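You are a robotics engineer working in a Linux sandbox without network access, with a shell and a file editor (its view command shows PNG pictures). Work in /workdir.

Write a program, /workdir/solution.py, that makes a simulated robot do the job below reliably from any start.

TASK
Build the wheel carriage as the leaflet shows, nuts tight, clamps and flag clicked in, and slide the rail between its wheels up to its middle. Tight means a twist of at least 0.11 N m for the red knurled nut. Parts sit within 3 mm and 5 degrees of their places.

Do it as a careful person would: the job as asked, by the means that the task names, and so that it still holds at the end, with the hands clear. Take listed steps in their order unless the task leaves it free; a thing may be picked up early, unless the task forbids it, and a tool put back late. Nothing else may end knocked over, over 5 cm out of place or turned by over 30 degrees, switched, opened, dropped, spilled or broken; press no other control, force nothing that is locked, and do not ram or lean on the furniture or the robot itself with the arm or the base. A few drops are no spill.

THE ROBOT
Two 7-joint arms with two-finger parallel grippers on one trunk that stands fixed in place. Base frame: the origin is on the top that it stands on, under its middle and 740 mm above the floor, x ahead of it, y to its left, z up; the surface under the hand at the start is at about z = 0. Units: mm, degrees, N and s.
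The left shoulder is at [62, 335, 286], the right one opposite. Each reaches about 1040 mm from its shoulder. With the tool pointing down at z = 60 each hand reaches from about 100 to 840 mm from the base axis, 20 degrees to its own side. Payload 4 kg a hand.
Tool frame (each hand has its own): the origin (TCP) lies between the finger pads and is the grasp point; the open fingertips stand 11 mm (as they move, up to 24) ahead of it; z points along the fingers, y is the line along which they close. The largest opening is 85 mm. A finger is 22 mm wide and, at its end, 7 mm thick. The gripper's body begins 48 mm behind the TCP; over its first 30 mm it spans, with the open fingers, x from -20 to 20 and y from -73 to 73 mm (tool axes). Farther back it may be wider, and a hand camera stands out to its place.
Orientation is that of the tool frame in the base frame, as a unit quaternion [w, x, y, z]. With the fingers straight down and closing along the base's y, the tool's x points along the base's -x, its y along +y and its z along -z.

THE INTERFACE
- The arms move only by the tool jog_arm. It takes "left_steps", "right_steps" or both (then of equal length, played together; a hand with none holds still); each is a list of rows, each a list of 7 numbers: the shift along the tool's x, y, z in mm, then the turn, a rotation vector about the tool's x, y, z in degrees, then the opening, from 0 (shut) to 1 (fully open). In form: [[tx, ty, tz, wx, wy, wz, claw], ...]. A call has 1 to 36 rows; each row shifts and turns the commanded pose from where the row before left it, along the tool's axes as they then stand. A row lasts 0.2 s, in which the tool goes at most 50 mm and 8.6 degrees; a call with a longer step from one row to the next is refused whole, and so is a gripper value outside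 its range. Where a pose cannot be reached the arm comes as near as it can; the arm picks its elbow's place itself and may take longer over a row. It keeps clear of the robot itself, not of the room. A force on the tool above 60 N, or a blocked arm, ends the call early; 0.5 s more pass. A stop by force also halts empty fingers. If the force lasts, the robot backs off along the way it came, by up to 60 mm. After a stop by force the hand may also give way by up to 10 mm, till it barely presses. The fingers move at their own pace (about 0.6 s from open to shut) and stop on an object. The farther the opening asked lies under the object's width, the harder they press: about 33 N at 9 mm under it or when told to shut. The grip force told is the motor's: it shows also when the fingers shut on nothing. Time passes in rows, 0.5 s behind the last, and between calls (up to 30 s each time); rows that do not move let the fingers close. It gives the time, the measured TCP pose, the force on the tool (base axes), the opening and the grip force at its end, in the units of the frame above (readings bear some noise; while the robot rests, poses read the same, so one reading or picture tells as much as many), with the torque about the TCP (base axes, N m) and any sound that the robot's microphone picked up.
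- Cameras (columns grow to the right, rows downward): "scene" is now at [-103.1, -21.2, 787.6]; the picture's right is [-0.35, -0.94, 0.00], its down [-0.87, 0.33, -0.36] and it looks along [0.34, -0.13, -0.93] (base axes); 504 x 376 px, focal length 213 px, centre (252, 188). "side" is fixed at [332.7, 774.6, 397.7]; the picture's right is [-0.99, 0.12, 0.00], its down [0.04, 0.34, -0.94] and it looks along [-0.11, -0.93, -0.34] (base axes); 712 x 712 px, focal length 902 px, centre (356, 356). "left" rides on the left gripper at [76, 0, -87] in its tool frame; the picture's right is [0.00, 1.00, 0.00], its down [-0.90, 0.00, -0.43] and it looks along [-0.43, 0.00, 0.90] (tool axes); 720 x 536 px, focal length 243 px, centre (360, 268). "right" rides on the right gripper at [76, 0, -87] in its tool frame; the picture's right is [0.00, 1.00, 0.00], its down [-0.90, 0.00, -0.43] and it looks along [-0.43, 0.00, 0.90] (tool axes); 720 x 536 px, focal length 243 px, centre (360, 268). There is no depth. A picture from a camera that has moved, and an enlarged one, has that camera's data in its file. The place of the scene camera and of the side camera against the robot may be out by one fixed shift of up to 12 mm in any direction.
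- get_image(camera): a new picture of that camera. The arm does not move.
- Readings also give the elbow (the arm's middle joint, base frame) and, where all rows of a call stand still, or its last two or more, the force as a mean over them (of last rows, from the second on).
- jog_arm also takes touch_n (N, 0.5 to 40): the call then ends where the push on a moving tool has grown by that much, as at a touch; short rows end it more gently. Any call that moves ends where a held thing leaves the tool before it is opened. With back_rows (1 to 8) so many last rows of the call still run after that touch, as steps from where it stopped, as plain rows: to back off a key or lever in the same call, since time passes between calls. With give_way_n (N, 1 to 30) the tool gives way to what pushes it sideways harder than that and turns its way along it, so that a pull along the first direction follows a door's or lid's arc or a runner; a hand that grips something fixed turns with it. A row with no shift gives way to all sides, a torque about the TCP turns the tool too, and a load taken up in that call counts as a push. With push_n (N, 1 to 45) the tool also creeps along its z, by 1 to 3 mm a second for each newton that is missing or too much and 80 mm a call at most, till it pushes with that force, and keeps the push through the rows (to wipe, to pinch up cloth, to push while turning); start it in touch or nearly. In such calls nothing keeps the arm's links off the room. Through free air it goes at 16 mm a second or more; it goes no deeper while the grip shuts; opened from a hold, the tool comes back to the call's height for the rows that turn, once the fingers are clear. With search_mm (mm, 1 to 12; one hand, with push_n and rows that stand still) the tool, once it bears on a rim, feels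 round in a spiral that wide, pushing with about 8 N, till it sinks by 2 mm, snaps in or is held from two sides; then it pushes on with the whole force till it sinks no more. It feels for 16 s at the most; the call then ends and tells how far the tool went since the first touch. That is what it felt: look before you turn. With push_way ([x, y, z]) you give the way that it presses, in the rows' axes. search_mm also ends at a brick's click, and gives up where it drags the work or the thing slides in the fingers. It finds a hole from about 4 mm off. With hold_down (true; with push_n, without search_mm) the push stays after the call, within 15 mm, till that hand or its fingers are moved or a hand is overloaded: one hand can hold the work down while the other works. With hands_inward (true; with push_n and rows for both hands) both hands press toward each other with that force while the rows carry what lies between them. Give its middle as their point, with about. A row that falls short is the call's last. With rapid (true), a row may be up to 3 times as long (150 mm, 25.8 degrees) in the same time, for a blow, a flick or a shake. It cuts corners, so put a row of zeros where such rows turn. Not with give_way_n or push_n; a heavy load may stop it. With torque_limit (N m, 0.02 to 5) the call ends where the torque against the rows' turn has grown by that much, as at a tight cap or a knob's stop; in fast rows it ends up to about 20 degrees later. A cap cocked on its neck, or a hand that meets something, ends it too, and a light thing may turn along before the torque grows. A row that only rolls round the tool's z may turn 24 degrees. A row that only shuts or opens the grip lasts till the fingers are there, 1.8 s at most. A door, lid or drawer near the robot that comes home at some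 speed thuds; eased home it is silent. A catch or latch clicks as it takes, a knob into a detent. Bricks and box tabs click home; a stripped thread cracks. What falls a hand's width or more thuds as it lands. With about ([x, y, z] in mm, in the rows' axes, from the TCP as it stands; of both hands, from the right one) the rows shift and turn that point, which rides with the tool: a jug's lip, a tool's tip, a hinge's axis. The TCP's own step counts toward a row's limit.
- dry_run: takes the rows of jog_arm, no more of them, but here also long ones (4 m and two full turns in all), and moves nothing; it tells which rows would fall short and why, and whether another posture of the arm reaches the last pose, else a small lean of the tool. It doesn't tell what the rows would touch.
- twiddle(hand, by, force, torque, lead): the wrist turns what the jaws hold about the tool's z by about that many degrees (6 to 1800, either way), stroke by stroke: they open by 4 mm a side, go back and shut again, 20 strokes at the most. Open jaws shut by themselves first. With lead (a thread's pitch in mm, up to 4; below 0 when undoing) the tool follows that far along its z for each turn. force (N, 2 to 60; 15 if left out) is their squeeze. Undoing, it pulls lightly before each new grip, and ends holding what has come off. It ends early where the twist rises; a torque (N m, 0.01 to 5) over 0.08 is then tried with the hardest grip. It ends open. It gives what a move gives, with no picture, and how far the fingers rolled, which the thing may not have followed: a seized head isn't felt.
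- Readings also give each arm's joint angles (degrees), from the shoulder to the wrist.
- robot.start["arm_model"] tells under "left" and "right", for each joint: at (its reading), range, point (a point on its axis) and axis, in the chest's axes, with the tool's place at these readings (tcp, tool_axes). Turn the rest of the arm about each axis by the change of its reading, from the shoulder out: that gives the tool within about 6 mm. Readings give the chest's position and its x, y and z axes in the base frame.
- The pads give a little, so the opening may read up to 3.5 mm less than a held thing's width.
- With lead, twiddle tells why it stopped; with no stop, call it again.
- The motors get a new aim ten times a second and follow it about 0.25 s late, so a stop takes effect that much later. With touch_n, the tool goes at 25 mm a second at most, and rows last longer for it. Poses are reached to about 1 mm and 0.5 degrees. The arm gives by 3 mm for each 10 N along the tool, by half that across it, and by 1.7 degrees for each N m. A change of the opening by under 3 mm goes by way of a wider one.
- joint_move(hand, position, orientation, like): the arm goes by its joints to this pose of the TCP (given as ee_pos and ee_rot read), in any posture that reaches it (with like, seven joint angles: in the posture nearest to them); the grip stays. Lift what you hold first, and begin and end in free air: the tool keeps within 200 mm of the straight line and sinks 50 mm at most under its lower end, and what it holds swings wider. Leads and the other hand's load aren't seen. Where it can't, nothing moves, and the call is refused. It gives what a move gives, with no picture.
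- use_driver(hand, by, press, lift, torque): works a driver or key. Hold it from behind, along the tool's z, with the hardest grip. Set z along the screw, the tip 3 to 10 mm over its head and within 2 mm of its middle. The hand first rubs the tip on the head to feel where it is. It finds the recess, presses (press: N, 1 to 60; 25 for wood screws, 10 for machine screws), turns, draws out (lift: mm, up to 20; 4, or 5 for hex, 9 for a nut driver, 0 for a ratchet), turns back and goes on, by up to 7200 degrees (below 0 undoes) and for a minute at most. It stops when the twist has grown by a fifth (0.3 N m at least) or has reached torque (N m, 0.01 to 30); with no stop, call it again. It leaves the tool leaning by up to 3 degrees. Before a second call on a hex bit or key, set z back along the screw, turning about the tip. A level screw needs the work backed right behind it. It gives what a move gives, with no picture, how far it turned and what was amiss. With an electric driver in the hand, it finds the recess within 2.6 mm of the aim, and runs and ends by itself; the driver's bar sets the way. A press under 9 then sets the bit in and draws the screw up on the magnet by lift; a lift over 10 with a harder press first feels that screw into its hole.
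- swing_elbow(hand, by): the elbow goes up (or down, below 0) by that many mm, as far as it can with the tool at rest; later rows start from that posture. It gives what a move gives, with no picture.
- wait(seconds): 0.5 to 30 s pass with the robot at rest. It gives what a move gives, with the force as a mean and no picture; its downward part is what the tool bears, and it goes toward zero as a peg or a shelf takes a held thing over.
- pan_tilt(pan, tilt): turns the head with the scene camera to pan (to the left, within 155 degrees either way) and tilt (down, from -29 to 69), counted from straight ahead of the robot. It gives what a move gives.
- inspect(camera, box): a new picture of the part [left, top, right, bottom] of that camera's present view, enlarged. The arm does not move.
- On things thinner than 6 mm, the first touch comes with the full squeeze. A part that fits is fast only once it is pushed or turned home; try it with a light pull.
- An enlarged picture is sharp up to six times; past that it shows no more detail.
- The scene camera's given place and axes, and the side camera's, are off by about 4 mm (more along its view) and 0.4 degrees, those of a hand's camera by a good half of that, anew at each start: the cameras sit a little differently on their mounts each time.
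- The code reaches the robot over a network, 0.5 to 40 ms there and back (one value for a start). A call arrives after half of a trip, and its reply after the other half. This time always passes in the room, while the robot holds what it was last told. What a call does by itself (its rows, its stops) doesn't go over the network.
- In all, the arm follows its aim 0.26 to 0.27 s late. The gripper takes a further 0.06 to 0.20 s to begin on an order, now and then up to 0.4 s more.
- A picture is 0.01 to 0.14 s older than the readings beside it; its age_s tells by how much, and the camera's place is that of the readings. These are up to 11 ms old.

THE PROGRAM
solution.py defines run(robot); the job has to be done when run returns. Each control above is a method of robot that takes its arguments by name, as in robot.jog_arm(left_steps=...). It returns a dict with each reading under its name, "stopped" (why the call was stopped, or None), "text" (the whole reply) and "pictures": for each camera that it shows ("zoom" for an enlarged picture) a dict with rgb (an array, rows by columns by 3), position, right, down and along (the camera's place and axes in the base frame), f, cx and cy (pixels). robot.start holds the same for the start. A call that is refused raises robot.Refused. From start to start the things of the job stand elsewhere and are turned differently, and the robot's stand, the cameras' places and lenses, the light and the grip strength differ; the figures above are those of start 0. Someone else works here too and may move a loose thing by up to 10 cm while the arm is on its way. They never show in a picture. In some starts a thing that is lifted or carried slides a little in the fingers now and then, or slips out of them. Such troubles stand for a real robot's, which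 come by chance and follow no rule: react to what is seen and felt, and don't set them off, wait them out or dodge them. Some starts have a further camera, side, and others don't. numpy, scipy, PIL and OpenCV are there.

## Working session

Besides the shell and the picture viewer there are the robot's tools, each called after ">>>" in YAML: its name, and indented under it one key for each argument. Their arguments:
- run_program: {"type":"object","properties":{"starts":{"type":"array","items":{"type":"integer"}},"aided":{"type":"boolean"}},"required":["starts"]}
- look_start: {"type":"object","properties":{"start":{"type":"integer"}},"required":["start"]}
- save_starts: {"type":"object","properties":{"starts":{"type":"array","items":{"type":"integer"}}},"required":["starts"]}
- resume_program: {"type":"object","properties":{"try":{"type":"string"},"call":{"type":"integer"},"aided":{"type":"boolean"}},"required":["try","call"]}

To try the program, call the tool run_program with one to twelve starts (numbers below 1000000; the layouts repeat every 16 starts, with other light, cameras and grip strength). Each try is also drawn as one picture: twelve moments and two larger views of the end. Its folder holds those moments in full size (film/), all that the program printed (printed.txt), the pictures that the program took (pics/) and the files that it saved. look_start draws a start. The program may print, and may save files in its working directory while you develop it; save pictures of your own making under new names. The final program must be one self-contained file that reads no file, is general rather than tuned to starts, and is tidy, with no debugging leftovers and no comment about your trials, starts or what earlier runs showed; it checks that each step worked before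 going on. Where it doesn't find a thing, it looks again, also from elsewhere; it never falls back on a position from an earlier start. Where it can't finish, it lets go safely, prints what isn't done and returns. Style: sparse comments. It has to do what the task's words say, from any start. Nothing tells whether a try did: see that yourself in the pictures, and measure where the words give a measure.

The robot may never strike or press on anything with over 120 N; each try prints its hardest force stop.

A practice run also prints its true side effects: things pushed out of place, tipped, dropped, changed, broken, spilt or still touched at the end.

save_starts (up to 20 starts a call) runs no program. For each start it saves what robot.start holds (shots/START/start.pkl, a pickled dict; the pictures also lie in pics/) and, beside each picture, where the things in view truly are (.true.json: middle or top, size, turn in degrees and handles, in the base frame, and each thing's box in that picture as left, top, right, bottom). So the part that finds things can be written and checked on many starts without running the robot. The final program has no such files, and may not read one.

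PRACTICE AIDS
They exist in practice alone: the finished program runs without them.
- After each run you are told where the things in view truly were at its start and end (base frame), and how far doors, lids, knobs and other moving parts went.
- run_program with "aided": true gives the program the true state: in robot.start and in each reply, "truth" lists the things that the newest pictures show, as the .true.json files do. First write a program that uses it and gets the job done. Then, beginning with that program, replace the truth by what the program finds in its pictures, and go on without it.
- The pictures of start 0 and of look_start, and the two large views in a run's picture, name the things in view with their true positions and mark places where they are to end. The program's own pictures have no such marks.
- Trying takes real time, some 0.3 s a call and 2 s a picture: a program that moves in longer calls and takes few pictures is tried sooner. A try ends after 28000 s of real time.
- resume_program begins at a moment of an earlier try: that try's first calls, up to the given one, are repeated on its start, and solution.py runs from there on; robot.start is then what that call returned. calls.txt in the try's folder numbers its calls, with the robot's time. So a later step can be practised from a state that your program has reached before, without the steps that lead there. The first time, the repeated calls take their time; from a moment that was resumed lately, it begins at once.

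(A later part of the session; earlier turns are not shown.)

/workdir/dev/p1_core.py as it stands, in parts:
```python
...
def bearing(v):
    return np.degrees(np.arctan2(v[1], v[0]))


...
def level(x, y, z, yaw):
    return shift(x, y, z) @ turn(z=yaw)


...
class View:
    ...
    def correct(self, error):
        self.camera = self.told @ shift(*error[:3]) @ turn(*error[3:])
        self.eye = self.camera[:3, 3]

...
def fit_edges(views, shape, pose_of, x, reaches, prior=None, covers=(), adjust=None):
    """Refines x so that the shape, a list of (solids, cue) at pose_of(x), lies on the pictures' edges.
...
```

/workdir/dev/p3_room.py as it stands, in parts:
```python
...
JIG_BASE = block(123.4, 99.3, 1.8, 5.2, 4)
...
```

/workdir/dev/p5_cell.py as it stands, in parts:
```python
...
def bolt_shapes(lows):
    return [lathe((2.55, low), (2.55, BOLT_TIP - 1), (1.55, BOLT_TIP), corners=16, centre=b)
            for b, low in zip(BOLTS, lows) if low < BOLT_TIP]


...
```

```bash
cd /workdir && cat dev/p7_build.py
```

```text
# ---------------------------------------------------------------- the job

DECK, RAIL_LEVEL, NUT_LEVEL = 46.0, 21.0, 52.0
OVERHEAD = 88.0
RAIL_RUN = 152.0
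POKES = [np.zeros(3)] * 2 + [radius * heading(a) for radius, first in ((1.2, 0), (2.3, 30)) for a in np.array([0, 180, 60, 240, 120, 300]) + first]


class Builder(Handler):
    """The leaflet's steps."""

    def prepare(self):
        self.find_workplace()
        for arm in self.arms:
            self.unfold(arm)
            self.park(arm)
        for arm in sorted(self.arms, key=lambda arm: -norm(arm.shoulder - self.jig[:3, 3])):
            if arm.carriage is None:
                self.calibrate(arm)
        if not self.usable():
            raise Trouble("the jig cannot be measured")
        self.use(self.arm if self.arm.carriage is not None else self.usable()[0])
        self.survey()

    def covers(self):
        """The bodies that hide the top plate's edges or blend with them."""
        things = [thing for thing in self.mounted() if thing.kind in (NUT, CLAMP, FLAG, RAIL)]
        return [body for thing in things + [self.held] * bool(self.held) for body in thing.bodies]

    def measure_carriage(self, views, by_plate):
        """The carriage only rests in the jig and shifts a little, so it is measured before each part."""
        old = self.arm.carriage
        if by_plate:
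            share, deck = refine(views, PLATE, raised(old, DECK), [1, 1, 0, 0, 0, 1.5], covers=self.covers())
            new = raised(deck, -DECK)
        else:
            x, share = fit_edges(views, [(bolt_shapes(self.tops), "light")], lambda x: old @ level(*x[:2], 0, x[2]),
                                 np.zeros(3), (1.5, 0.8, 0.5), lambda x: 0.4 * x / [1, 1, 1.5], self.held.bodies)
            new = old @ level(*x[:2], 0, x[2])
        if share < 0.15 and not by_plate and not self.wanted[PLATE]:
            return self.measure_carriage(views, True)
        if share < 0.15:
            raise Trouble("the carriage is not in its place in the jig")
        if share > 0.35:
            for arm in self.arms:
                if arm.carriage is not None:
                    arm.carriage = arm.carriage @ inv(old) @ new

    def bring(self, kind, seat, bolt=None):
        """Fetches a part and holds it above the carriage. Gives the one of its like seats that suits the hand."""
        def place_for(thing):
            seats = kind.copies(self.arm.carriage @ seat)
            return Place([[raised(T, OVERHEAD - seat[2, 3]), T] for T in seats], self.carriage_solids(thing, bolt), None)

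        self.fetch(kind, place_for)
        return inv(self.arm.carriage) @ self.carry(place_for(self.held))

    def take_aim(self, seat):
        """From above and a little behind the seat, measures the carriage and how the part is held."""
        arm, thing = self.arm, self.held
        above = raised(arm.carriage @ seat, OVERHEAD - seat[2, 3]) @ thing.hold
        back = unit(np.cross(above[:3, 1], UP)) * (50 if thing.kind.large else 0)
        arm.line(arm.within_reach(shift(*back) @ above), 12, 2)
        arm.settle()
        self.still_held()
        view = arm.look((thing.middle + moved(arm.carriage, [0, 0, 55])) / 2, 150 if thing.kind.large else 95)
        self.check_hold(view)
        thing.pose = view.tool @ inv(thing.hold)
        self.measure_carriage([view], thing.kind in (CLAMP, FLAG))

    def hover(self, pose):
        """Brings the held part exactly to a pose just below it. False if it touches something."""
        for _ in range(2):
            height = self.lower(pose, 4, 6)
            if not self.arm.reply["stopped"]:
                self.arm.settle()
            elif height > 1.5:
                return False
        self.arm.line(pose @ self.held.hold)
        return True

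    def has_caught(self):
        """Draws the held part up a little. If the carriage comes along, the part is fast in it and is lowered again."""
        arm, deck = self.arm, raised(self.arm.carriage, DECK)
        arm.line(raised(arm.aim, 6), 2, 2)
        self.still_held()
        if self.held.kind not in (NUT, CLAMP, FLAG):
            return False
        view = arm.look(deck[:3, 3], 110)
        _, seen = max((refine([view], PLATE, raised(deck, lift), [1, 1, 2, 2, 2, 1.5], covers=self.covers()) for lift in (0, 5)),
                      key=lambda fit: fit[0])
        caught = moved(inv(seen), self.held.middle)[2] < moved(inv(deck), self.held.middle)[2] - 2.2
        if caught:
            self.lower(raised(self.held.pose, -7), 1, 4)
        return caught

    def feel_in(self, seat):
        """Lowers the held part above its seat, and round it, till it slips over the bolt's tip. None if it catches there."""
        for k, aside in enumerate(POKES):
            if k < 2:
                self.take_aim(seat)
            mouth = shift(*aside) @ raised(self.arm.carriage @ seat, BOLT_TIP - seat[2, 3])
            if self.hover(raised(mouth, 3)) and self.lower(raised(mouth, -6), 1.5, 6) < 2.5:
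                return shift(*aside) @ self.arm.carriage @ seat
            if self.has_caught():
                return None
        raise Trouble(f"the {self.held.kind.name} does not go in")

    def push_home(self, pose, slack):
        """Lowers a part on its bolt till it rests no more than slack above a pose."""
        for aside in POKES[1:5]:
            if self.lower(shift(*aside * 0.6) @ raised(pose, -3), 2 if self.held.kind is NUT else 4, 7) < 3 + slack:
                return
            self.arm.line(raised(self.arm.aim, 2))
        if self.lower(pose, 2, 7) > 7 and not self.has_caught():
            raise Trouble(f"the {self.held.kind.name} sticks on its bolt")

    def fell_into(self, seat):
        """Whether the part that has just slipped has dropped into a seat. If so, it is held again."""
        last = self.lost.pose
        pose = min(self.lost.kind.copies(self.arm.carriage @ seat), key=lambda T: norm(rotvec(inv(T) @ last)))
        return norm((pose - last)[:2, 3]) < 8 and norm(rotvec(inv(pose) @ last)) < 10 and self.regrip(pose)

    def build_in(self, seat, rise):
        thing = self.held
        self.let_go(rise)
        self.wanted[thing.kind] -= 1
        self.built.append(Thing(thing.kind, seat))

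    def thread(self, kind, bolt=None):
        """Puts a ring on a bolt, or the plate on all three, and lowers it till it rests."""
        seat = shift(*(BOLTS[bolt] if bolt is not None else (0, 0)), self.tops[bolt or 0])
        try:
            seat = self.bring(kind, seat, bolt)
            if (pose := self.feel_in(seat)) is not None:
                self.push_home(pose, 7 if kind is NUT else 2)
        except Slipped:
            if not self.fell_into(raised(seat, 5 * (kind is NUT))):
                raise
        if kind is NUT:
            self.build_in(at(seat, [*seat[:2, 3], self.held.pose[2, 3]]), 0)
        else:
            self.build_in(seat, 80 - seat[2, 3])
        for k in range(3) if bolt is None else [bolt]:
            self.tops[k] += kind.size[2]

    def straddle(self, nut, bolt):
        """Brings upright, open fingers round a nut. The strokes need an arm that is not folded up tightly."""
        def cramp(arm):
            return 8 * shortage(norm(arm.reach(arm.carriage @ nut.pose @ grasp)) - 250, 90)

        arm, grasp = self.arm, downward([0, 0, 3.5 + tip_length(18)], 0)
        near = norm(arm.aim[:3, 3] - (arm.carriage @ nut.pose @ grasp)[:3, 3]) < 8
        if cramp(arm) or not near or angle_between(arm.aim[:3, 2], -UP) > 3:
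            self.back_off()
            paths = [[raised(T, 40), T] for T in NUT.copies(arm.carriage @ nut.pose)]
            ways = self.ways(paths, grasp, 27, self.carriage_solids(None, bolt), 2.5)
            if not self.take_best([way._replace(price=way.price + cramp(way.arm), opening=27) for way in ways]):
                raise Trouble("the nut cannot be reached from above")
            arm = self.arm
            arm.line(arm.aim, still=2)
            arm.settle()
            self.measure_carriage([arm.look(moved(arm.carriage, [0, 0, 55]), 95)], True)
        arm.line(downward((arm.carriage @ nut.pose @ grasp)[:3, 3], bearing(arm.aim[:2, 0])), 4, 1, touch_n=6)

    def screw_on(self, bolt):
        """Puts a nut on a bolt and turns it down to the plate."""
        if self.tops[bolt] < BOLT_TIP:
            self.thread(NUT, bolt)
        nut = self.built[-1]
        self.straddle(nut, bolt)
        arm, pose = self.arm, self.arm.carriage @ nut.pose
        if presence(arm.look(pose[:3, 3], 60), NUT, pose) < 0.2:
            self.built.pop()
            self.wanted[NUT] += 1
            self.tops[bolt] = NUT_LEVEL
            raise Trouble("the nut did not stay on its bolt")
        self.tighten(nut, bolt)

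    def tighten(self, nut, bolt):
        arm, tight = self.arm, False
        while not tight and arm.pose[2, 3] > NUT_LEVEL + 1.2 + tip_length(18):
            reply = arm.note(self.robot.twiddle(hand=arm.side, by=1800, lead=0.8, torque=0.17))
            tight = "torque asked for" in (reply["stopped"] or "")
            if reply["stopped"] and not tight:
                break
        arm.lose_aim()
        arm.opening = 28
        arm.line(raised(arm.aim, 40), 10)
        arm.unwind()
        view = arm.look(moved(arm.carriage, [*BOLTS[bolt], 58]), 70)
        _, seen = refine([view], NUT, arm.carriage @ at(nut.pose, [*BOLTS[bolt], NUT_LEVEL + 1]), [0.5, 0.5, 5, 0, 0, 0])
        nut.pose = at(nut.pose, [*BOLTS[bolt], max(seen[2, 3], NUT_LEVEL)])
        if not tight or seen[2, 3] > NUT_LEVEL + 3.8:
            raise Trouble("the nut is not tight on the plate")

    def press_in(self, seat):
        """Feels the held part's peg into a slot till it snaps."""
        arm = self.arm
        for force in (12, 18, 25):
            self.take_aim(seat)
            mouth = raised(arm.carriage @ seat, 6)
            if not self.hover(raised(mouth, 3)):
                break
            arm.snapped = False
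            self.lower(raised(mouth, -2), 1, 3)
            if not arm.snapped:
                arm.follow([arm.aim] * 3, push_n=force, search_mm=4, push_way=(-arm.aim[2, :3]).tolist())
                arm.note(self.robot.wait(seconds=1))
            if arm.snapped or self.has_caught():
                return
            arm.line(raised(arm.aim, 10), 5)
        raise Trouble(f"the {self.held.kind.name} does not click in")

    def click_in(self, kind, slot):
        seat = shift(*slot, DECK)
        for arm in self.arms:
            arm.snapped = False
        try:
            seat = self.bring(kind, seat)
            self.press_in(seat)
        except Slipped:
            self.arm.note(self.robot.wait(seconds=1))
            if not (self.arm.snapped and self.fell_into(seat)):
                raise
        self.carriage_height = 78
        self.build_in(seat, 45)

    def check_rail(self):
        """Measures how the rail sits in the fingers. Its pitch is less plain to see, so a slight one is ignored."""
        view, rail = self.arm.picture(), self.held
        pose = view.tool @ inv(rail.hold)
        flat, pitched = (refine([view], RAIL, pose, [0, 1, free, 0, free, 1], pose, (4, 2.5, 1.2, 0.5))[1] for free in (0, 8))
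        droop = moved(inv(pose) @ pitched, [100, 0, 0])[2]
        rail.hold = inv(pitched if abs(droop) > 3.5 else flat) @ view.tool

    def rail_place(self, rail):
        """The ways in from either side. They run along the jig, for the carriage lines up in its guides when it is pressed."""
        seats = RAIL.copies(at(self.jig, self.arm.carriage[:3, 3] + (RAIL_LEVEL - 0.4) * UP))
        paths = [[T @ shift(-RAIL_RUN, 0, 30), T @ shift(-RAIL_RUN), T] for T in seats]
        body = np.c_[RAIL.skin, np.zeros(len(RAIL.skin))]
        paths = [path for path in paths if gaps(self.surroundings(rail), path, body).min() > 2]
        if not paths:
            raise Trouble("there is no room for the rail")
        return Place(paths, self.carriage_solids(rail), None)

    def guide_rail(self, seat):
        """Takes the held rail along its line, by stages, to a seat. False if it meets something."""
        for along in (-105, -50, -4, 0):
            goal = seat @ shift(along)
            self.lower(goal, 3, 7)
            if norm(self.held.pose[:3, 3] - goal[:3, 3]) > 8:
                return False
            self.arm.settle()
        return True

    def push_rail(self, home):
        """Slides the held rail in. It is let go pressed towards the pair of wheels, lest it drop out of one of them."""
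        arm = self.arm
        for aside in ((0, 0), (0, 1.5), (0, -1.5), (1.2, 0), (-1.2, 0), (0, 3), (0, -3), (0, 4.5)):
            self.check_rail()
            seat = home @ shift(0, *aside)
            self.hover(seat @ shift(-RAIL_RUN))
            if self.guide_rail(seat):
                across = arm.carriage[:3, 1]
                arm.line(at(turn(z=0.6 * (home[:3, 1] @ across)) @ arm.aim, arm.aim[:3, 3]))
                arm.line(shift(*4 * across) @ arm.aim, 1, 1, touch_n=3)
                return self.build_in(inv(arm.carriage) @ home, 45)
            arm.line(seat @ shift(-RAIL_RUN) @ self.held.hold, 6)
        raise Trouble("the rail does not go in between the wheels")

    def clear_rail(self):
        """Takes a rail that has slipped on its way in by its sunken end and draws it clear of the carriage."""
        pose = at(self.lost.pose, [*self.lost.pose[:2, 3], 5])
        along, across, _ = (inv(pose) @ self.arm.carriage)[:3, 3]
        if abs(across) < 10 and -10 < along < RAIL_RUN - 8 and self.lost.pose[2, 3] < 30 and self.regrip(pose):
            self.arm.line(pose @ shift(along - RAIL_RUN - 10) @ self.held.hold, 6)

    def see_rail(self):
        """The rail's pose, from pictures taken on both its sides."""
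        arm, views = self.arm, []
        middle = moved(arm.carriage, [0, 0, 40])
        for side in (90, -90):
            if self.view_from(middle, 150, bearing(arm.carriage[:2, 0]) + side, 0, [arm]):
                views.append(arm.look(middle, 210))
        if len(views) < 2:
            raise Trouble("the rail cannot be looked at")
        self.measure_carriage(views, True)
        u = np.arange(-140, 140, 0.2)
        lines = moved(arm.carriage, [[[x, v, RAIL_LEVEL + 19] for x in u] for v in range(-8, 9, 2)])
        blue = np.sort(sample(views[-1].likeness(RAIL), views[-1].project(lines)), 0)[-3] > 0.5
        if not blue.any() or abs(np.ptp(u[blue]) - RAIL.size[0]) > 10:
            raise Trouble("the rail is not to be seen in the carriage")
        middle = arm.carriage @ shift(u[blue][[0, -1]].mean(), 0, RAIL_LEVEL + 9)
        fits = [refine(views, RAIL, middle @ turn(y=pitch) @ shift(*-RAIL.middle), [6, 2, 3, 0, 5, 3], middle, (6, 4, 2.5, 1.2, 0.5),
                       [moved(arm.carriage, block(82, 60, 16, 52))]) for pitch in (-4, 0, 4)]
        return max(fits, key=lambda fit: fit[0])[1]

    def draw_rail(self, seen):
        """Takes the rail by one end and draws it out of the carriage. Gives its seat."""
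        arm, hold = self.arm, downward([-64, 0, 2 + tip_length(20)], 0)
        place, paths = self.rail_place(None), []
        for _, out, home in place.paths:
            pose = min(RAIL.copies(seen), key=lambda T: norm(rotvec(inv(home) @ T)))
            paths.append([raised(pose, 45), pose, out, home])
        best = self.take_best([way._replace(opening=34) for way in self.ways(paths, hold, 34, place.solids[:-1], 0) if way.arm is arm])
        if best is None or arm.line(best.poses[1], 5, 2, touch_n=4):
            raise Trouble("the rail's end cannot be reached")
        arm.settle()
        arm.line(best.poses[1])
        self.held, self.span, self.grasped = self.built.pop(), 20, arm.grip(0)
        self.held.hold, self.wanted[RAIL] = hold, 1
        arm.follow(arm.steps(arm.aim, best.poses[3], 1, 0.7) + arm.steps(best.poses[3], best.poses[2], 8))
        return best.part

    def fit_rail(self):
        """Slides the rail in, anew if need be, till it lies level with its middle between the wheels."""
        try:
            if self.wanted[RAIL]:
                self.fetch(RAIL, self.rail_place)
                self.push_rail(self.carry(self.rail_place(self.held)))
            for _ in range(3):
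                seen = self.see_rail()
                off = inv(self.arm.carriage) @ seen
                along, _, height = moved(off, RAIL.middle) - RAIL.middle - RAIL_LEVEL * UP
                if abs(along) < 1.8 and -2.8 < height < 0.8 and norm(rotvec(off)) < 3:
                    return
                self.push_rail(self.draw_rail(seen))
        except Slipped:
            self.clear_rail()
            raise
        raise Trouble("the rail does not stay level at its middle")

    def steps(self):
        bolts = ["the lone bolt", "the first bolt of the pair", "the second bolt of the pair"]
        steps = [("find the jig and the parts", self.prepare)]
        for kinds in ([HEX, SPACER, SPACER], [WHEEL] * 3, [SPACER] * 3):
            steps += [(f"put a {kind.name} on {bolts[k]}", self.thread, kind, k) for k, kind in enumerate(kinds)]
        steps.append(("put the top plate on", self.thread, PLATE))
        steps += [(f"screw a nut tight on {bolts[k]}", self.screw_on, k) for k in range(3)]
        steps.append(("click the sensor flag in", self.click_in, FLAG, FLAG_SLOT))
        steps += [("click a belt clamp in", self.click_in, CLAMP, slot) for slot in CLAMP_SLOTS]
        return steps + [("slide the rail in up to its middle", self.fit_rail)]

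    def attempt(self, step, *arguments):
        """Tries a step till it has worked. Gives the last trouble if it does not."""
        last, patience = None, 18
        while patience > 0:
            try:
                if last and self.jig is not None:
                    self.back_off()
                step(*arguments)
                return None
            except (Trouble, self.robot.Refused) as trouble:
                last = trouble
                patience -= 1 if isinstance(trouble, Slipped) else 3
        return last

    def withdraw(self):
        if self.jig is not None:
            self.attempt(self.back_off)
            self.attempt(self.park, self.arm)


def run(robot):
    builder = Builder(robot)
    steps = builder.steps()
    for k, (_, step, *arguments) in enumerate(steps):
        if trouble := builder.attempt(step, *arguments):
            print(f"Stopped: {trouble}. Not done:", "; ".join(name for name, *_ in steps[k:]) + ".")
            break
    builder.withdraw()
```

```bash
cd /workdir && cat dev/lg.sh; W=200 dev/lg.sh 035_start99 100 260 all | head -220
```

```text
#!/bin/bash
# lg.sh RUN FROM TO [all]
f=$(ls -d /workdir/runs/*$1)/log.txt
awk -v a=$2 -v b=$3 '{n=substr($1,2)+0; if(n>=a && n<=b) print}' $f | if [ -z "$4" ]; then grep -v " go \| lower to\| carriage v\| hold v\| best \| jump \| dry \|BACK OFF\|left the tool" | awk '/ scan v| scan jig v[0-9]* \[\]/{n++; if(n>2) next; print; next} {n=0; print}'; else cat; fi | cut -c1-${W:-170}
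[101 148s] lower to 58.0 f6: +-0.1 side [-0.6 -0.3] F [-0.1  0.  -0.5] 
[102 151s] lower to 13.0 f7: +2.9 side [0.  0.7] F [-0.7  0.6  0.8] STOP
[104 154s] ===== thread round spacer 2 real 131
[106 157s] go right [ 265.8 -320.6   93. ] yaw 30 swing 12 True off [-0.3  0.3  0.3] J [  8  19   7 136  -4  36  32]
[107 157s] examine v024 True spacer [ 247.2 -321.1    5. ] tilt 0 yaw 0 sc 2.39
[110 161s] go right [ 258.  -318.2   73.5] yaw 15 swing 11 True off [-0.2 -1.  -0.6] J [ 15  22  12 140  -4  29  16]
[110 161s] best right price 4.3 [ 251.4 -319.9   27.2] yaw 15 swing 11 open 25.7 of 490
[114 167s] picked v025 round spacer w 11.8 11.8 hold [-0.2  0.  23.2] r [ 0. 11.  0.]
[117 170s] go right [ 312.3 -213.4  115.7] yaw 0 swing 11 True off [ 0.3 -1.5  0.9] J [ 30  21  13 124 -11  46  -9]
[117 170s] best right price 0.0 [ 312.3 -213.4   43.7] yaw 0 swing 11 open None of 17
[119 171s] hold v026 moved [-0.1 -0.   0. ] 0.0deg w 11.8 shares [0.89] pres 0.68
[119 171s] carriage v026 [-0.5  0.2] 0.1deg [0.67]
[120 173s] lower to 67.0 f6: +0.4 side [-0.3  1.4] F [-0.6 -0.1  0.4] 
[121 174s] lower to 67.0 f6: +0.5 side [-0.7  0.4] F [ 1.1 -1.3  0.3] 
[123 177s] lower to 58.0 f6: +-1.2 side [0.  0.7] F [-0.2  0.7 -0.4] 
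[124 180s] lower to 13.0 f7: +3.2 side [-0.4  0.6] F [ 0.3 -1.2  0.4] STOP
[126 183s] ===== thread guide wheel 0 real 159
[128 186s] go right [ 183.3 -188.3   93. ] yaw 0 swing 12 True off [-0.7  0.2  0.9] J [ 56  18   9 139  -4  35 -44]
[129 186s] examine v027 True wheel [ 171.  -202.1    5. ] tilt 0 yaw 0 sc 2.59
[131 193s] go right [  99.9 -556.6  400. ] yaw -80 swing 0 True off [ 0.6 -0.  -0.3] J [ 23 -38  46 100  28 106 -55]
[133 199s] jump right True [ 23. -39.  46. 100.  28. 106. -55.] [-77. -12.   2. 100.   0.  92.  -0.]
[136 204s] go left [ 171.  -202.1   72.1] yaw 0 swing 0 True off [ 2.9  0.5 -0.2] J [ 69  47 -15  83  14  52 -88]
[136 204s] best left price 2.9 [ 171.  -202.1   25.1] yaw 0 swing 0 open 38 of 340
[140 210s] picked v028 guide wheel w 24.0 24.0 hold [-5.  -0.  20.5] r [-0.   0.1 -0. ]
[143 213s] go left [ 297.8 -258.1  113.5] yaw 1 swing 0 True off [2.7 0.1 0.4] J [ 62  55 -13  56  12  70 -75]
[143 213s] best left price 0.0 [ 297.8 -258.1   51.5] yaw 1 swing 0 open None of 22
[145 214s] hold v029 moved [1.  0.1 0. ] 0.0deg w 24.0 shares [0.76, 0.81, 0.42, 0.36] pres 0.72
[145 214s] carriage v029 [ 0. -0.] 0.0deg [0.28]
[146 216s] lower to 67.0 f6: +0.4 side [ 0.7 -1.6] F [-0.3  0.4 -0.2] 
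[147 217s] lower to 67.0 f6: +0.4 side [ 0.7 -1.5] F [-0.1 -0.6  0.3] 
[149 220s] lower to 58.0 f6: +6.1 side [ 0.2 -0.4] F [ 0.6 -0.7  0.5] STOP
[150 221s] caught v029 False []
[152 223s] hold v030 moved [ 0.2 -0.  -0. ] 0.0deg w 24.0 shares [0.8] pres 0.72
[152 223s] carriage v030 [ 0. -0.] 0.0deg [0.33]
[153 225s] lower to 67.0 f6: +0.3 side [-0.  -0.6] F [-0.8 -0.1  0.7] 
[154 226s] lower to 67.0 f6: +0.7 side [-0.  -0.7] F [0.4 0.2 0.8] 
[156 228s] lower to 58.0 f6: +6.1 side [-0.3 -0.7] F [-0.2 -0.3  0.6] STOP
[157 230s] caught v030 False []
[158 231s] lower to 67.0 f6: +0.6 side [ 0.2 -0.1] F [ 0.  -0.1 -0.5] 
[159 232s] lower to 67.0 f6: +0.9 side [ 0.2 -0.1] F [-0.4 -0.1  0.3] 
[161 234s] lower to 58.0 f6: +6.1 side [ 0.4 -0.4] F [0.4 1.4 0.5] STOP
[162 236s] caught v030 False []
[163 237s] lower to 67.0 f6: +-0.4 side [-0.7  0.3] F [ 0.  -0.5 -0.3] 
[164 238s] lower to 67.0 f6: +0.4 side [-1.   0.4] F [-0.4  0.3 -0.5] 
[166 240s] lower to 58.0 f6: +6.2 side [0.5 0.2] F [ 0.6 -0.8  0.6] STOP
[167 242s] caught v030 False []
[168 243s] lower to 67.0 f6: +0.1 side [0.8 0.1] F [-0.2 -0.4  0. ] 
[169 244s] lower to 67.0 f6: +0.3 side [0.8 0. ] F [-0.3  0.1  0.2] 
[171 246s] lower to 58.0 f6: +6.2 side [-0.1 -1.3] F [-0.6  0.   0.7] STOP
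[172 248s] caught v030 False []
[173 249s] lower to 67.0 f6: +-0.5 side [ 0.7 -1.9] F [ 0.1  0.1 -0.6] 
[174 250s] lower to 67.0 f6: +0.6 side [ 0.7 -1.1] F [ 0.7  0.2 -0.2] 
[176 252s] lower to 58.0 f6: +5.6 side [-0.2 -0.3] F [ 0.   0.7 -0.3] STOP
[177 254s] caught v030 False []
[178 255s] lower to 67.0 f6: +1.6 side [-0.  -0.1] F [-0.5 -0.1 -0.1] 
[179 256s] lower to 67.0 f6: +0.7 side [-1.1  0.1] F [ 0.6 -0.4 -0.4] 
[181 258s] lower to 58.0 f6: +6.2 side [ 0.4 -1. ] F [0.  0.  0.3] STOP
[182 260s] caught v030 False []
[183 261s] lower to 67.0 f6: +0.5 side [0.2 0.6] F [-0.5 -0.4 -0.5] 
[184 262s] lower to 67.0 f6: +-0.8 side [ 0.4 -0.8] F [ 0.2  0.  -0.2] 
[186 264s] lower to 58.0 f6: +6.1 side [-0.4 -0.9] F [0.3 0.6 0.5] STOP
[187 266s] caught v030 False []
[188 267s] lower to 67.0 f6: +-1.0 side [-1.2 -1.2] F [-0.4  0.1  0. ] 
[189 268s] lower to 67.0 f6: +0.2 side [-0.7 -0.4] F [-0.5  0.1 -1. ] 
[191 270s] lower to 58.0 f6: +6.2 side [ 0.3 -0.7] F [0.7 1.2 0.1] STOP
[192 272s] caught v030 False []
[193 273s] lower to 67.0 f6: +0.7 side [-0.5 -1.1] F [-0.1  0.4 -0.6] 
[194 274s] lower to 67.0 f6: +0.9 side [ 0.8 -0.4] F [-0.1 -0.3 -0.4] 
[196 277s] lower to 58.0 f6: +0.0 side [ 0.1 -0.4] F [1.  0.7 0.2] 
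[197 279s] lower to 23.0 f7: +3.0 side [ 0.7 -0.5] F [-0.1  1.   4. ] 
[199 282s] ===== thread guide wheel 1 real 229
[201 285s] go left [267.4 -94.9  95. ] yaw 0 swing 0 True off [ 0.1  0.9 -1.5] J [ 55  38 -13  98  11  46 -73]
[202 285s] examine v031 True wheel [265.6 -95.8   5. ] tilt 0 yaw 0 sc 2.59
[205 287s] go left [265.6 -95.8  72.1] yaw 0 swing 0 True off [-0.6 -0.2 -2.6] J [ 55  40 -14  99  13  42 -75]
[205 287s] best left price 0.2 [265.6 -95.8  25.1] yaw 0 swing 0 open 38 of 44
[209 294s] picked v032 guide wheel w 23.8 23.8 hold [-0.9  0.  19.9] r [ 0.  -0.2 -0. ]
[212 296s] go left [ 338.5 -243.6  112.9] yaw 1 swing 0 True off [ 1.1 -0.9  0.9] J [ 59  55 -12  55  10  70 -70]
[212 296s] best left price 0.0 [ 338.5 -243.6   50.9] yaw 1 swing 0 open None of 22
[214 298s] hold v033 moved [0.9 0.1 0. ] 0.0deg w 23.8 shares [0.54] pres 0.35
[214 298s] carriage v033 [ 0. -0.] 0.0deg [0.23]
[215 300s] lower to 67.0 f6: +0.4 side [ 0.4 -0.8] F [ 0.7 -0.3 -0.3] 
[216 301s] lower to 67.0 f6: +0.5 side [-0.5 -0.4] F [-0.7  0.3  0.1] 
[218 303s] lower to 58.0 f6: +6.1 side [0.3 0.1] F [0.6 0.  0.3] STOP
[219 304s] caught v033 False []
[221 306s] hold v034 moved [0.3 0.  0. ] 0.0deg w 23.8 shares [0.57] pres 0.35
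[221 306s] carriage v034 [ 0. -0.] 0.0deg [0.32]
[222 308s] lower to 67.0 f6: +-2.0 side [1.3 0.5] F [-0.1  0.  -0.7] 
[223 309s] lower to 67.0 f6: +0.2 side [-0.3 -0.2] F [ 0.6  0.3 -0.2] 
[225 312s] lower to 58.0 f6: +6.3 side [-0.1  0.8] F [-0.2 -0.4  0.3] STOP
[226 313s] caught v034 False []
[227 314s] lower to 67.0 f6: +-0.1 side [0.  0.3] F [-0.2 -0.5  0.2] 
[228 315s] lower to 67.0 f6: +0.1 side [0.  0.3] F [-0.6 -0.2  1.1] 
[230 318s] lower to 58.0 f6: +6.4 side [0.2 1.5] F [0.6 0.  0.8] STOP
[231 319s] caught v034 False []
[232 320s] lower to 67.0 f6: +0.2 side [0.1 1. ] F [ 0.4 -0.8 -0.2] 
[233 321s] lower to 67.0 f6: +0.1 side [0.6 0.4] F [ 0.1  0.4 -0.8] 
[235 324s] lower to 58.0 f6: +5.8 side [ 0.3 -0.1] F [-0.7 -0.5  0.1] STOP
[236 325s] caught v034 False []
[237 326s] lower to 67.0 f6: +0.0 side [-0.1  0.1] F [ 0.1  0.4 -0.3] 
[238 327s] lower to 67.0 f6: +0.3 side [-0.1  0. ] F [0.4 0.3 0.1] 
[240 330s] lower to 58.0 f6: +6.0 side [-0.3 -0.7] F [0.9 0.5 0.8] STOP
[241 331s] caught v034 False []
[242 332s] lower to 67.0 f6: +0.2 side [0.7 0.1] F [-0.5 -0.9  0.2] 
[243 333s] lower to 67.0 f6: +0.3 side [-0.3  0.5] F [-0.1  0.1  0.4] 
[245 336s] lower to 58.0 f6: +-0.1 side [-1. -1.] F [-0.6 -0.5  0.4] 
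[246 338s] lower to 23.0 f7: +3.0 side [-0.5 -0.7] F [-2.2  0.6  5.2] 
[248 342s] ===== thread guide wheel 2 real 272
[250 345s] go left [129.7 -88.4  95. ] yaw 0 swing 0 True off [ 1.5 -0.7 -1.6] J [ 72  33 -12 108   9  41 -89]
[251 345s] examine v035 True wheel [127.2 -88.9   5. ] tilt 0 yaw 0 sc 2.55
[254 346s] go left [127.2 -88.9  72.1] yaw 0 swing 0 True off [ 0.3 -0.9 -0.8] J [ 73  35 -11 109  10  37 -90]
[254 346s] best left price 0.2 [127.2 -88.9  25.1] yaw 0 swing 0 open 38 of 38
[258 352s] picked v036 guide wheel w 23.9 23.9 hold [-1.5  0.  19.9] r [ 0.   0.2 -0. ]
```

```bash
cd /workdir && W=220 dev/lg.sh 035_start99 0 60 all | head -60; echo; W=220 dev/lg.sh 035_start99 258 900 all | grep "carriage v\|=====\|TROUBLE\|hold v" | head -80; grep -h "calib" runs/03[35]_*/log.txt | cut -c1-200
```

```text
[0 0s] ===== prepare real 0
[2 5s] go right [  99.9 -556.6  400. ] yaw -80 swing 0 True off [0.2 1.  0.6] J [-37 -15  30 100   8  93 -13]
[4 8s] jump right True [-37. -15.  30. 100.   8.  93. -13.] [-76. -12.   3. 100.   1.  92.  -1.]
[6 13s] go left [268.5 232.7 400. ] yaw -25 swing 0 True off [-0.6 -1.3 -0.1] J [ 46 -12  15 100   3  92  -6]
[8 16s] jump left True [ 46. -12.  15. 100.   3.  92.  -6.] [ 26. -12.   1.  99.   0.  92.  -0.]
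[10 21s] go left [ 367.9 -244.6  155. ] yaw -177 swing 0 True off [ 1.2  0.8 -1. ] J [ 52  58 -28  46  24  81 104]
[13 25s] go left [ 314.1 -228.8  130. ] yaw -102 swing 0 True off [-0.1  0.2 -0.3] J [ 60  51 -13  61  11  69  30]
[16 28s] go left [ 260.  -211.9  155. ] yaw -32 swing 0 True off [ 0.6  0.  -0.4] J [ 72  44   4  70  -4  66 -35]
[19 31s] go left [ 300.1 -253.8  130. ] yaw 43 swing 0 True off [ 0.  -1.4 -0.8] J [  76   54   21   57  -18   73 -101]
[20 31s] calibrate left True [ 307. -244.] [ 0.3 -1.4 -1.1  0.5 -0.3 -0.5] bias [-1.1  0.3 -0.2]
[22 36s] go left [268.5 232.7 400. ] yaw -25 swing 0 True off [-1.3  0.6 -2. ] J [ 61 -14  26 101   6  92 -11]
[24 39s] jump left True [ 61. -14.  26. 101.   6.  92. -11.] [ 26. -12.   1.  99.   0.  92.  -0.]
[26 46s] go right [ 344.9 -290.4  155. ] yaw 129 swing 0 True off [ 1.9 -0.7 -1.3] J [-19  14 -32 127  11  42 110]
[29 49s] go right [ 299.7 -259.1  130. ] yaw 54 swing 0 True off [-1.7 -1.1 -1.3] J [  1  11 -18 136   6  34  31]
[32 52s] go right [ 250.8 -230.7  155. ] yaw -16 swing 0 True off [ 0.2 -0.1 -0. ] J [ 15   2 -12 138   1  40 -44]
[35 56s] go right [ 308.7 -232.   130. ] yaw -91 swing 0 True off [-0.2 -0.5 -0.8] J [  21   12    0  133    0   35 -112]
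[36 56s] calibrate right True [ 307.9 -244. ] [ 1.3 -1.9  1.   0.1 -0.   0.2] bias [ 0.3 -0.   0.1]
[39 66s] go right [ 102.1 -139.1  230. ] yaw -150 swing 0 True off [-0.1 -0.3 -3.1] J [ 51 -10 -21 131  -4  59 140]
[41 66s] scan v010 [0, 0, 2, 0, 0, 0, 2, 0]
[43 69s] go right [263.1  -3.6 230. ] yaw 180 swing 0 True off [ 0.9 -0.3 -4.4] J [ 46  16 -15 104   5  60 117]
[45 69s] scan v012 [0, 0, 3, 0, 0, 1, 4, 0]
[47 72s] go right [ 420.3 -186.3  230. ] yaw 150 swing 0 True off [ 1.3  0.4 -0.5] J [ 20  16  -2 103   0  61 128]
[48 72s] scan v013 [1, 1, 3, 2, 1, 1, 4, 0]
[50 77s] go right [ 568.3 -363.6  230. ] yaw 120 swing 0 True off [-0.9 -0.5  0.6] J [  2  30  10  80  -5  70 129]
[51 77s] scan v014 [1, 1, 3, 2, 2, 1, 4, 1]
[53 80s] go right [ 392.6 -524.5  230. ] yaw 90 swing 0 True off [ 1.5  0.2 -1. ] J [-13  16  22 104  -7  61 127]
[54 80s] scan v015 [1, 1, 3, 3, 2, 1, 5, 1]
[56 84s] go right [ 230.1 -361.8  230. ] yaw 90 swing 0 True off [0.1 0.8 0.9] J [ -1 -14   8 134   2  61  97]
[57 84s] scan v016 [1, 1, 3, 3, 2, 1, 5, 1]
[59 87s] go right [ 453.8 -293.5  148. ] yaw 90 swing 0 True off [ 1.2  0.5 -1.6] J [  6  24   2 110  -1  47  86]
[60 87s] examine v017 True plate [ 453.2 -292.9   18. ] tilt 0 yaw -57 sc 2.63
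[60 87s] ===== thread hex spacer 0 real 81

[263 357s] hold v037 moved [ 1.  -0.1  0. ] 0.0deg w 23.9 shares [0.77] pres 0.65
[263 357s] carriage v037 [ 0.2 -1.4] -0.1deg [0.55]
[270 368s] ===== thread round spacer 0 real 292
[285 386s] hold v040 moved [ 0.7 -0.1  0. ] 0.0deg w 11.8 shares [0.56] pres 0.13
[285 386s] carriage v040 [ 0.  -0.3] -0.3deg [0.41]
[292 394s] hold v041 moved [0.1 0.  0. ] 0.0deg w 11.8 shares [0.56] pres 0.11
[292 394s] carriage v041 [0.  0.1] -0.3deg [0.39]
[344 459s] ===== thread round spacer 1 real 358
[359 474s] hold v044 moved [ 0.7 -0.1 -0. ] 0.0deg w 11.5 shares [0.64] pres 0.51
[359 474s] carriage v044 [-0.6  0.8] -0.8deg [0.38]
[366 483s] hold v045 moved [ 0.5 -0.1  0. ] 0.0deg w 11.5 shares [0.72] pres 0.56
[366 483s] carriage v045 [-0.1  0. ] 1.0deg [0.46]
[418 548s] ===== thread round spacer 2 real 431
[435 568s] hold v048 moved [ 0.8  0.1 -0. ] 0.0deg w 12.1 shares [0.67] pres 0.64
[435 568s] carriage v048 [ 0.1 -0.2] -0.2deg [0.37]
[442 576s] hold v049 moved [ 0.5 -0.   0. ] 0.0deg w 12.1 shares [0.78] pres 0.64
[442 576s] carriage v049 [ 0.3 -0.4] 0.9deg [0.46]
[494 640s] ===== thread top plate real 513
[509 657s] hold v052 moved [ 1.1 -0.  -1. ] 0.3deg w 58.5 shares [0.55, 0.78, 0.77, 0.79] pres 0.95
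[509 657s] carriage v052 [-0.5 -0.1] 0.1deg [0.44]
[516 669s] ===== screw_on 0 real 542
[535 697s] hold v055 moved [ 0.  -1.4 -0. ] 0.0deg w 18.6 shares [0.77, 0.78, 0.27, 0.34] pres 0.94
[535 697s] carriage v055 [1.2 1.2] -0.3deg [0.83]
[555 726s] carriage v056 [ 0.9 -0.8] 0.0deg [0.93]
[563 902s] TROUBLE the nut is not tight on the plate
[572 909s] carriage v059 [-2.6 -0.3] 0.4deg [0.56]
[578 926s] ===== screw_on 1 real 1029
[595 950s] hold v064 moved [-0.1 -0.3 -0. ] 0.0deg w 17.7 shares [0.78] pres 0.79
[595 950s] carriage v064 [0.4 0.4] 0.0deg [0.56]
[613 976s] carriage v065 [-0.2  0.9] -0.5deg [0.82]
[621 1161s] ===== screw_on 2 real 1645
[638 1186s] hold v070 moved [-0.1 -0.2 -0. ] 0.0deg w 17.9 shares [0.85] pres 0.88
[638 1186s] carriage v070 [ 0.9 -0.6] -0.3deg [0.88]
[656 1211s] carriage v071 [-1.3  1. ] 1.0deg [0.66]
[664 1397s] ===== click_in sensor flag (0, 18.56) real 2180
[688 1432s] hold v077 moved [-0.1  0.8  0. ] 0.0deg w 12.2 shares [0.9] pres 0.22
[688 1432s] carriage v077 [ 0.9 -1.4] 0.5deg [0.82]
[696 1444s] ===== click_in belt clamp (29, -14) real 2226
[721 1485s] hold v081 moved [0.  0.1 0. ] 0.0deg w 19.9 shares [0.8] pres 0.95
[721 1485s] carriage v081 [ 0.5 -0.4] -0.7deg [0.91]
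[729 1497s] ===== click_in belt clamp (-29, -14) real 2300
[754 1538s] hold v085 moved [ 0.   0.3 -0. ] 0.0deg w 20.0 shares [0.77] pres 0.88
[754 1538s] carriage v085 [0.1 0.6] 0.6deg [0.79]
[762 1550s] ===== fit_rail real 2377
[787 1588s] rail hold v089 [-0.3 -0.1 -4.7] [ 0.   1.7 -0.2]
[794 1604s] rail hold v090 [-0.5 -0.  -2.1] [0.  2.7 0. ]
[811 1635s] carriage v092 [0.4 0.7] -1.2deg [0.58]
[820 1654s] rail hold v093 [-0. -0.  0.] [-0.   0.  -0.1]
[837 1684s] carriage v095 [-1.4 -0.5] 0.4deg [0.57]
[846 1704s] rail hold v096 [ 0.  -0.2  0. ] [ 0.  -0.  -0.1]
[865 1740s] carriage v098 [ 0.7 -0.2] -0.9deg [0.54]
[865 1740s] ===== g real 2752
[867 1742s] ===== park real 2753
[27 47s] calibrate right True [245.    9.6] [ 1.5 -0.9  1.9  0.2  0.1  0.1] bias [ 0.  -0.4  0.2]
[51 87s] calibrate left True [245.7  10.6] [-0.  -0.4 -1.8  0.1 -0.2 -0. ] bias [ 0.6  0.7 -0.2]
[28 51s] calibrate right True [295.3  59.5] [ 1.3 -2.   1.  -0.   0.  -0. ] bias [ 0.2 -0.2  0.1]
[52 90s] calibrate left True [295.   60.7] [-0.4 -0.2  0.5 -0.2 -0.1 -0. ] bias [-0.1  0.8 -0.2]
[30 55s] calibrate right True [244.9   9.9] [-0.8  3.3  2.4  0.  -0.1 -0.3] bias [ 0.1  0.  -0.2]
[54 95s] calibrate left True [245.5  10.8] [-0.9 -0.2 -0.3  0.1 -0.1  0.3] bias [ 0.5  0.8 -0.1]
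[27 47s] calibrate right True [244.8  10.6] [-2.1  1.6 -0.2 -0.1 -0.   0.2] bias [-0.1  0.4 -0. ]
[53 89s] calibrate left True [244.8   9.3] [ 1.4  1.1 -3.7  0.1 -0.   0.2] bias [-0.1 -0.8  0.1]
[20 32s] calibrate left True [ 343.1 -279.8] [-2.5  0.1  5.4  0.1  0.1 -0.1] bias [-0.1 -0.6 -0.2]
[36 56s] calibrate right True [ 343.1 -279.2] [-2.8 -2.2  1.5 -0.4 -0.1  0.1] bias [-0.1  0.1 -0. ]
[18 29s] calibrate left True [ 273.2 -278.9] [-1.5 -0.8  0.1  0.   0.2  0.2] bias [ 0.6  0.6 -0.1]
[40 58s] calibrate right True [ 272.4 -279.8] [-0.7 -1.6 -0.2 -0.2 -0.2 -0.1] bias [ 0.  -0.3 -0.1]
[22 33s] calibrate left True [ 306.9 -173.2] [ 0.5  0.9  2.6 -0.1 -0.1  0.1] bias [-0.9  0.1 -0.1]
[40 61s] calibrate right True [ 308.1 -173.3] [ 0.4  0.4 -2.6  0.  -0.2 -0. ] bias [0.4 0.  0. ]
[30 55s] calibrate right True [245.5  10. ] [-0.5  2.7  0.5  0.2 -0.   0.3] bias [ 0.3 -0.1  0.1]
[56 97s] calibrate left True [245.  11.] [ 1.  -0.2  2.7  0.2  0.2  0.1] bias [-0.2  1.  -0.1]
[18 29s] calibrate left True [ 271.2 -208. ] [-0.2  2.4  1.  -0.1  0.1  0. ] bias [-1.   0.6 -0.1]
[34 55s] calibrate right True [ 272.3 -208.4] [-1.7 -0.2  0.2 -0.1 -0.1  0.2] bias [0.2 0.1 0.1]
[30 55s] calibrate left True [193.9 -40.6] [-2.6  2.3 -1.1  0.3 -0.2  0. ] bias [-0.8 -0.7 -0.3]
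[56 98s] calibrate right True [194.5 -39.7] [-3.2  1.8 -0.8  0.  -0.   0.3] bias [-0.2  0.3  0. ]
[28 64s] calibrate left True [194.  -39.8] [ 0.6 -1.7  0.9 -0.2 -0.1  0.2] bias [-0.9  0.3 -0.1]
[54 107s] calibrate right True [195.1 -40.1] [ 0.8  0.3 -0.1  0.   0.2 -0.1] bias [ 0.1  0.1 -0.1]
[22 35s] calibrate right True [321.5 187.9] [-0.9  0.8  0.  -0.2  0.1 -0. ] bias [-0.3  0.3  0. ]
[40 63s] calibrate left True [321.9 187. ] [ 1.2 -0.3 -5.3 -0.   0.   0.2] bias [ 0.2 -0.5 -0.1]
[22 34s] calibrate left True [ 413.6 -277.8] [-1.  -1.1 -0.8 -0.4  0.2 -0.2] bias [-0.4  1.1 -0. ]
[40 62s] calibrate right True [ 414.3 -279.2] [ 0.8 -0.7  1.2  0.1  0.1  0.3] bias [ 0.4 -0.   0.1]
[20 32s] calibrate left True [ 379.  -244.7] [ 1.1 -0.1  0.4 -0.1 -0.2  0.2] bias [ 0.7 -0.3 -0.1]
[38 60s] calibrate right True [ 378.1 -245. ] [ 0.2  0.2 -2.4 -0.1 -0.1  0.2] bias [-0.2 -0.4 -0.1]
[30 55s] calibrate right True [245.2  10.2] [-1.7  0.2 -2.1  0.1 -0.2 -0. ] bias [0.1 0.1 0. ]
[56 98s] calibrate left True [244.9   9.3] [ 0.5  0.4  1.6 -0.2  0.1 -0.3] bias [-0.2 -0.6 -0.1]
[30 57s] calibrate left True [195.6 -39.6] [-1.3 -1.  -0.9 -0.1 -0.1 -0.2] bias [ 0.5  0.6 -0.2]
[56 100s] calibrate right True [195.1 -40.5] [-1.5  1.6 -0.3  0.1  0.1 -0.1] bias [-0.  -0.2  0. ]
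[28 49s] calibrate right True [244.9  10.1] [ 2.3 -0.3  4.1  0.1 -0.   0.2] bias [-0.1  0.1 -0.2]
[52 90s] calibrate left True [245.2   9.3] [-0.7  2.2 -2.   0.2  0.1  0.1] bias [ 0.2 -0.7 -0.2]
[22 34s] calibrate right True [321.5 187.1] [ 0.   0.6 -4.2 -0.  -0.1  0.1] bias [-0.2 -0.1  0.1]
[40 62s] calibrate left True [322.7 186.8] [ 1.7 -1.3 -2.7 -0.2 -0.2  0.4] bias [ 0.9 -0.5 -0.1]
[28 50s] calibrate right True [244.9   9.4] [-2.8  1.6 -1.5  0.1  0.1 -0. ] bias [ 0.1 -0.3  0.1]
[54 92s] calibrate left True [245.2  10.6] [-1.   2.5  1.9 -0.  -0.2 -0.3] bias [0.3 1.  0. ]
[18 30s] calibrate left True [ 342.1 -279. ] [-0.8  0.   0.2 -0.2 -0.1 -0.2] bias [-0.9  0.3 -0.2]
[34 55s] calibrate right True [ 343.2 -279.1] [ 1.2  0.9  1.1  0.1  0.1 -0.2] bias [ 0.2  0.2 -0. ]
[28 50s] calibrate right True [295.3  59.5] [ 1.4 -0.4  1.8 -0.1 -0.3  0.1] bias [ 0.2 -0.3  0. ]
[52 91s] calibrate left True [295.4  60.4] [ 2.5  0.2 -2.6 -0.1 -0.   0.1] bias [ 0.5  0.7 -0.2]
[20 31s] calibrate right True [321.9 186.8] [ 2.2 -0.6 -0.2  0.1 -0.1  0.3] bias [ 0.1 -0.3  0.1]
[38 60s] calibrate left True [322.8 187.7] [ 0.6 -2.5 -4.9 -0.  -0.1  0.1] bias [ 0.9  0.5 -0.1]
[28 65s] calibrate right True [295.1  59.7] [ 0.8  1.3  2.9  0.1 -0.   0.1] bias [ 0.1 -0.2 -0. ]
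[52 105s] calibrate left True [295.5  60.7] [-0.4 -0.7  0.1  0.1  0.  -0.2] bias [ 0.4  0.8 -0.2]
[20 31s] calibrate left True [ 307. -244.] [ 0.3 -1.4 -1.1  0.5 -0.3 -0.5] bias [-1.1  0.3 -0.2]
[36 56s] calibrate right True [ 307.9 -244. ] [ 1.3 -1.9  1.   0.1 -0.   0.2] bias [ 0.3 -0.   0.1]
```

```bash
cd /workdir && cat dev/log.py | head -90; cat dev/st.py; ls runs/035_start99 | head -30; grep -h "hold v" runs/035_start99/log.txt | head -12 | cut -c1-150
```

```text
# dev logging
import pickle as _pk, time as _time, os as _os, traceback as _tb
np.set_printoptions(precision=1, suppress=True, linewidth=200)
_LOG = open('log.txt', 'w', buffering=1)
_N = {'call': 0, 'pic': 0, 't': 0.0, 't0': _time.time()}
def log(*a):
    print(f"[{_N['call']} {_N['t']:.0f}s]", *a, file=_LOG)
def keep(name, view, **more):
    d = {k: v for k, v in view.__dict__.items() if k not in ('maps', 'rgb')}
    d['jpg'] = cv2.imencode('.png', view.rgb[..., ::-1])[1]; d.update(more)
    _pk.dump(d, open(name + '.pkl', 'wb'))
class Spy:
    def __init__(self, robot):
        self._r = robot; self.truth = None
    def __getattr__(self, name):
        f = getattr(self._r, name)
        if name in ('start', 'Refused'): return f
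        def call(**k):
            _N['call'] += 1
            try: r = f(**k)
            except Exception as e:
                log('REFUSED', name, str(e)[:200]); raise
            _N['t'] = r.get('time_s', _N['t'])
            if r.get('truth'): self.truth = r['truth']['things'] if isinstance(r['truth'], dict) else r['truth']
            t = r['text']
            if name == 'dry_run':
                if 'would fall short' in t: log('dry', list(k)[0], t[:260].replace('\n', ' '))
            else:
                extra = [l for l in t.split('\n') if l and not l.startswith(('left_', 'right_', 'chest', 'head', 'time_s', 'left joints', 'right joints'))]
                extra = [l for l in extra if "row's line" not in l]
                if extra and name not in ('inspect', 'get_image'): log(name, ' | '.join(extra)[:300])
            return r
        return call
def _traced(cls, name, after):
    f = getattr(cls, name)
    def g(self, *a, **k):
        r = f(self, *a, **k); after(self, r, *a, **k); return r
    setattr(cls, name, g)
def _pic(arm, view, *a, **k):
    _N['pic'] += 1; keep(f"v{_N['pic']:03d}", view, truth=arm.robot.truth, width=arm.width, side=arm.side, call=_N['call']); view.name = f"v{_N['pic']:03d}"
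_traced(Arm, 'picture', _pic)
def ps(T):
    s, y = swing_and_yaw(T); return f"{T[:3,3]} yaw {y:.0f} swing {norm(s):.0f}"
def _go(cell, r, goal, then=(), arm=None):
    a = arm or cell.arm
    log('go', a.side, ps(goal), r, 'off', a.pose[:3,3]-goal[:3,3], 'J', a.joints.round().astype(int))
_traced(Cell, 'go', _go)
exec(open('/workdir/dev/t_see.py').read().split("if __name__")[0]); exec(open('dev/fake.py').read())
def state(run, call):
    run=glob.glob('runs/*'+run)[0]; r=Fake(int(run.split('start')[1])%16); c=Builder(r)
    class U(pickle.Unpickler):
        def persistent_load(s,p): return r if p[0]=='robot' else globals()[p[1]] if p[0]=='cls' else byname[p[1]]
    fresh=[a.__dict__ for a in c.arms]
    k,d=U(open(f'{run}/state{call}.pkl','rb')).load(); c.__dict__.update(d)
    for a,f in zip(c.arms,fresh): a.__dict__={**f,**a.__dict__}
    return c,fits(run)
calls.txt
film
film.png
fits.pkl
log.txt
pics
printed.txt
solution.py
state0.pkl
state104.pkl
state126.pkl
state199.pkl
state248.pkl
state270.pkl
state344.pkl
state418.pkl
state494.pkl
state516.pkl
state578.pkl
state60.pkl
state621.pkl
state664.pkl
state696.pkl
state729.pkl
state762.pkl
state82.pkl
state865.pkl
state867.pkl
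v001.pkl
v002.pkl
[75 107s] hold v020 moved [-0.  -0.1  0. ] 0.0deg w 11.9 shares [0.66] pres 0.92
[97 142s] hold v023 moved [ 0.1 -0.1  0. ] 0.0deg w 12.1 shares [0.51] pres 0.13
[119 171s] hold v026 moved [-0.1 -0.   0. ] 0.0deg w 11.8 shares [0.89] pres 0.68
[145 214s] hold v029 moved [1.  0.1 0. ] 0.0deg w 24.0 shares [0.76, 0.81, 0.42, 0.36] pres 0.72
[152 223s] hold v030 moved [ 0.2 -0.  -0. ] 0.0deg w 24.0 shares [0.8] pres 0.72
[214 298s] hold v033 moved [0.9 0.1 0. ] 0.0deg w 23.8 shares [0.54] pres 0.35
[221 306s] hold v034 moved [0.3 0.  0. ] 0.0deg w 23.8 shares [0.57] pres 0.35
[263 357s] hold v037 moved [ 1.  -0.1  0. ] 0.0deg w 23.9 shares [0.77] pres 0.65
[285 386s] hold v040 moved [ 0.7 -0.1  0. ] 0.0deg w 11.8 shares [0.56] pres 0.13
[292 394s] hold v041 moved [0.1 0.  0. ] 0.0deg w 11.8 shares [0.56] pres 0.11
[359 474s] hold v044 moved [ 0.7 -0.1 -0. ] 0.0deg w 11.5 shares [0.64] pres 0.51
[366 483s] hold v045 moved [ 0.5 -0.1  0. ] 0.0deg w 11.5 shares [0.72] pres 0.56
```

```bash
cd /workdir && cat dev/t_see.py | head -60; cat > dev/t_cal.py <<'EOF'
exec(open('/workdir/dev/t_see.py').read().split("if __name__")[0])
import sys
def cal(views, jig, reaches=[5,2.5,1,0.5]):
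    def adjust(x):
        for view in views: view.correct(x[3:])
    fits = [fit_edges(views, [([JIG_BASE], "grey"), (bolt_shapes([16] * 3), "light")], lambda x: level(x[0], x[1], 0, x[2]),
                          [*jig[:2, 3], bearing(jig[:2, 0]) + flip, *np.zeros(6)], reaches,
                          lambda x: np.r_[x[3:6] / 5, x[6:] / 0.6], adjust=adjust) for flip in (0, 180)]
    return fits
EOF
```

```text
exec(open('/workdir/dev/h.py').read())
byname={k.name:k for k in KINDS}
def fits(run):
    out=[]
    with open(run+'/fits.pkl','rb') as f:
        while True:
            try: out.append(pickle.load(f))
            except EOFError: return out
def show(run,name,F=None,crop=None):
    v=loadv(f'{run}/{name}.pkl'); im=draw(v,gamma=.7)
    for d in (F or fits(run)):
        if d['view']!=name: continue
        v2=View.__new__(View); v2.__dict__.update(v.__dict__); v2.rgb=np.array(im)
        if d['what']=='carriage': im=draw(v2,raised(d['pose'],DECK) if d['plate'] else d['pose'],[(PLATE.solids,0),(PLATE.marks[0][1],0)] if d['plate'] else [(bolt_shapes(d['tops']),0)],gamma=1,col=(255,0,255))
        else:
            k=byname[d['kind']]; im=draw(v2,d['pose'],[(k.solids,0)]+facing([v],k,d['pose']),gamma=1)
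    return im
if __name__=='__main__':
    ims=[];lab=[]
    for a in sys.argv[3:]:
        if ':' in a: run,a=a.split(':'); run=glob.glob('runs/*'+run)[0] if '_' in run else sorted(glob.glob('runs/*start'+run))[-1]
        ims.append(show(run,f'v{int(a):03d}')); lab.append(run[5:]+' '+a)
    mont(ims,'v/a.png',int(sys.argv[1]),float(sys.argv[2]),labels=lab)
```

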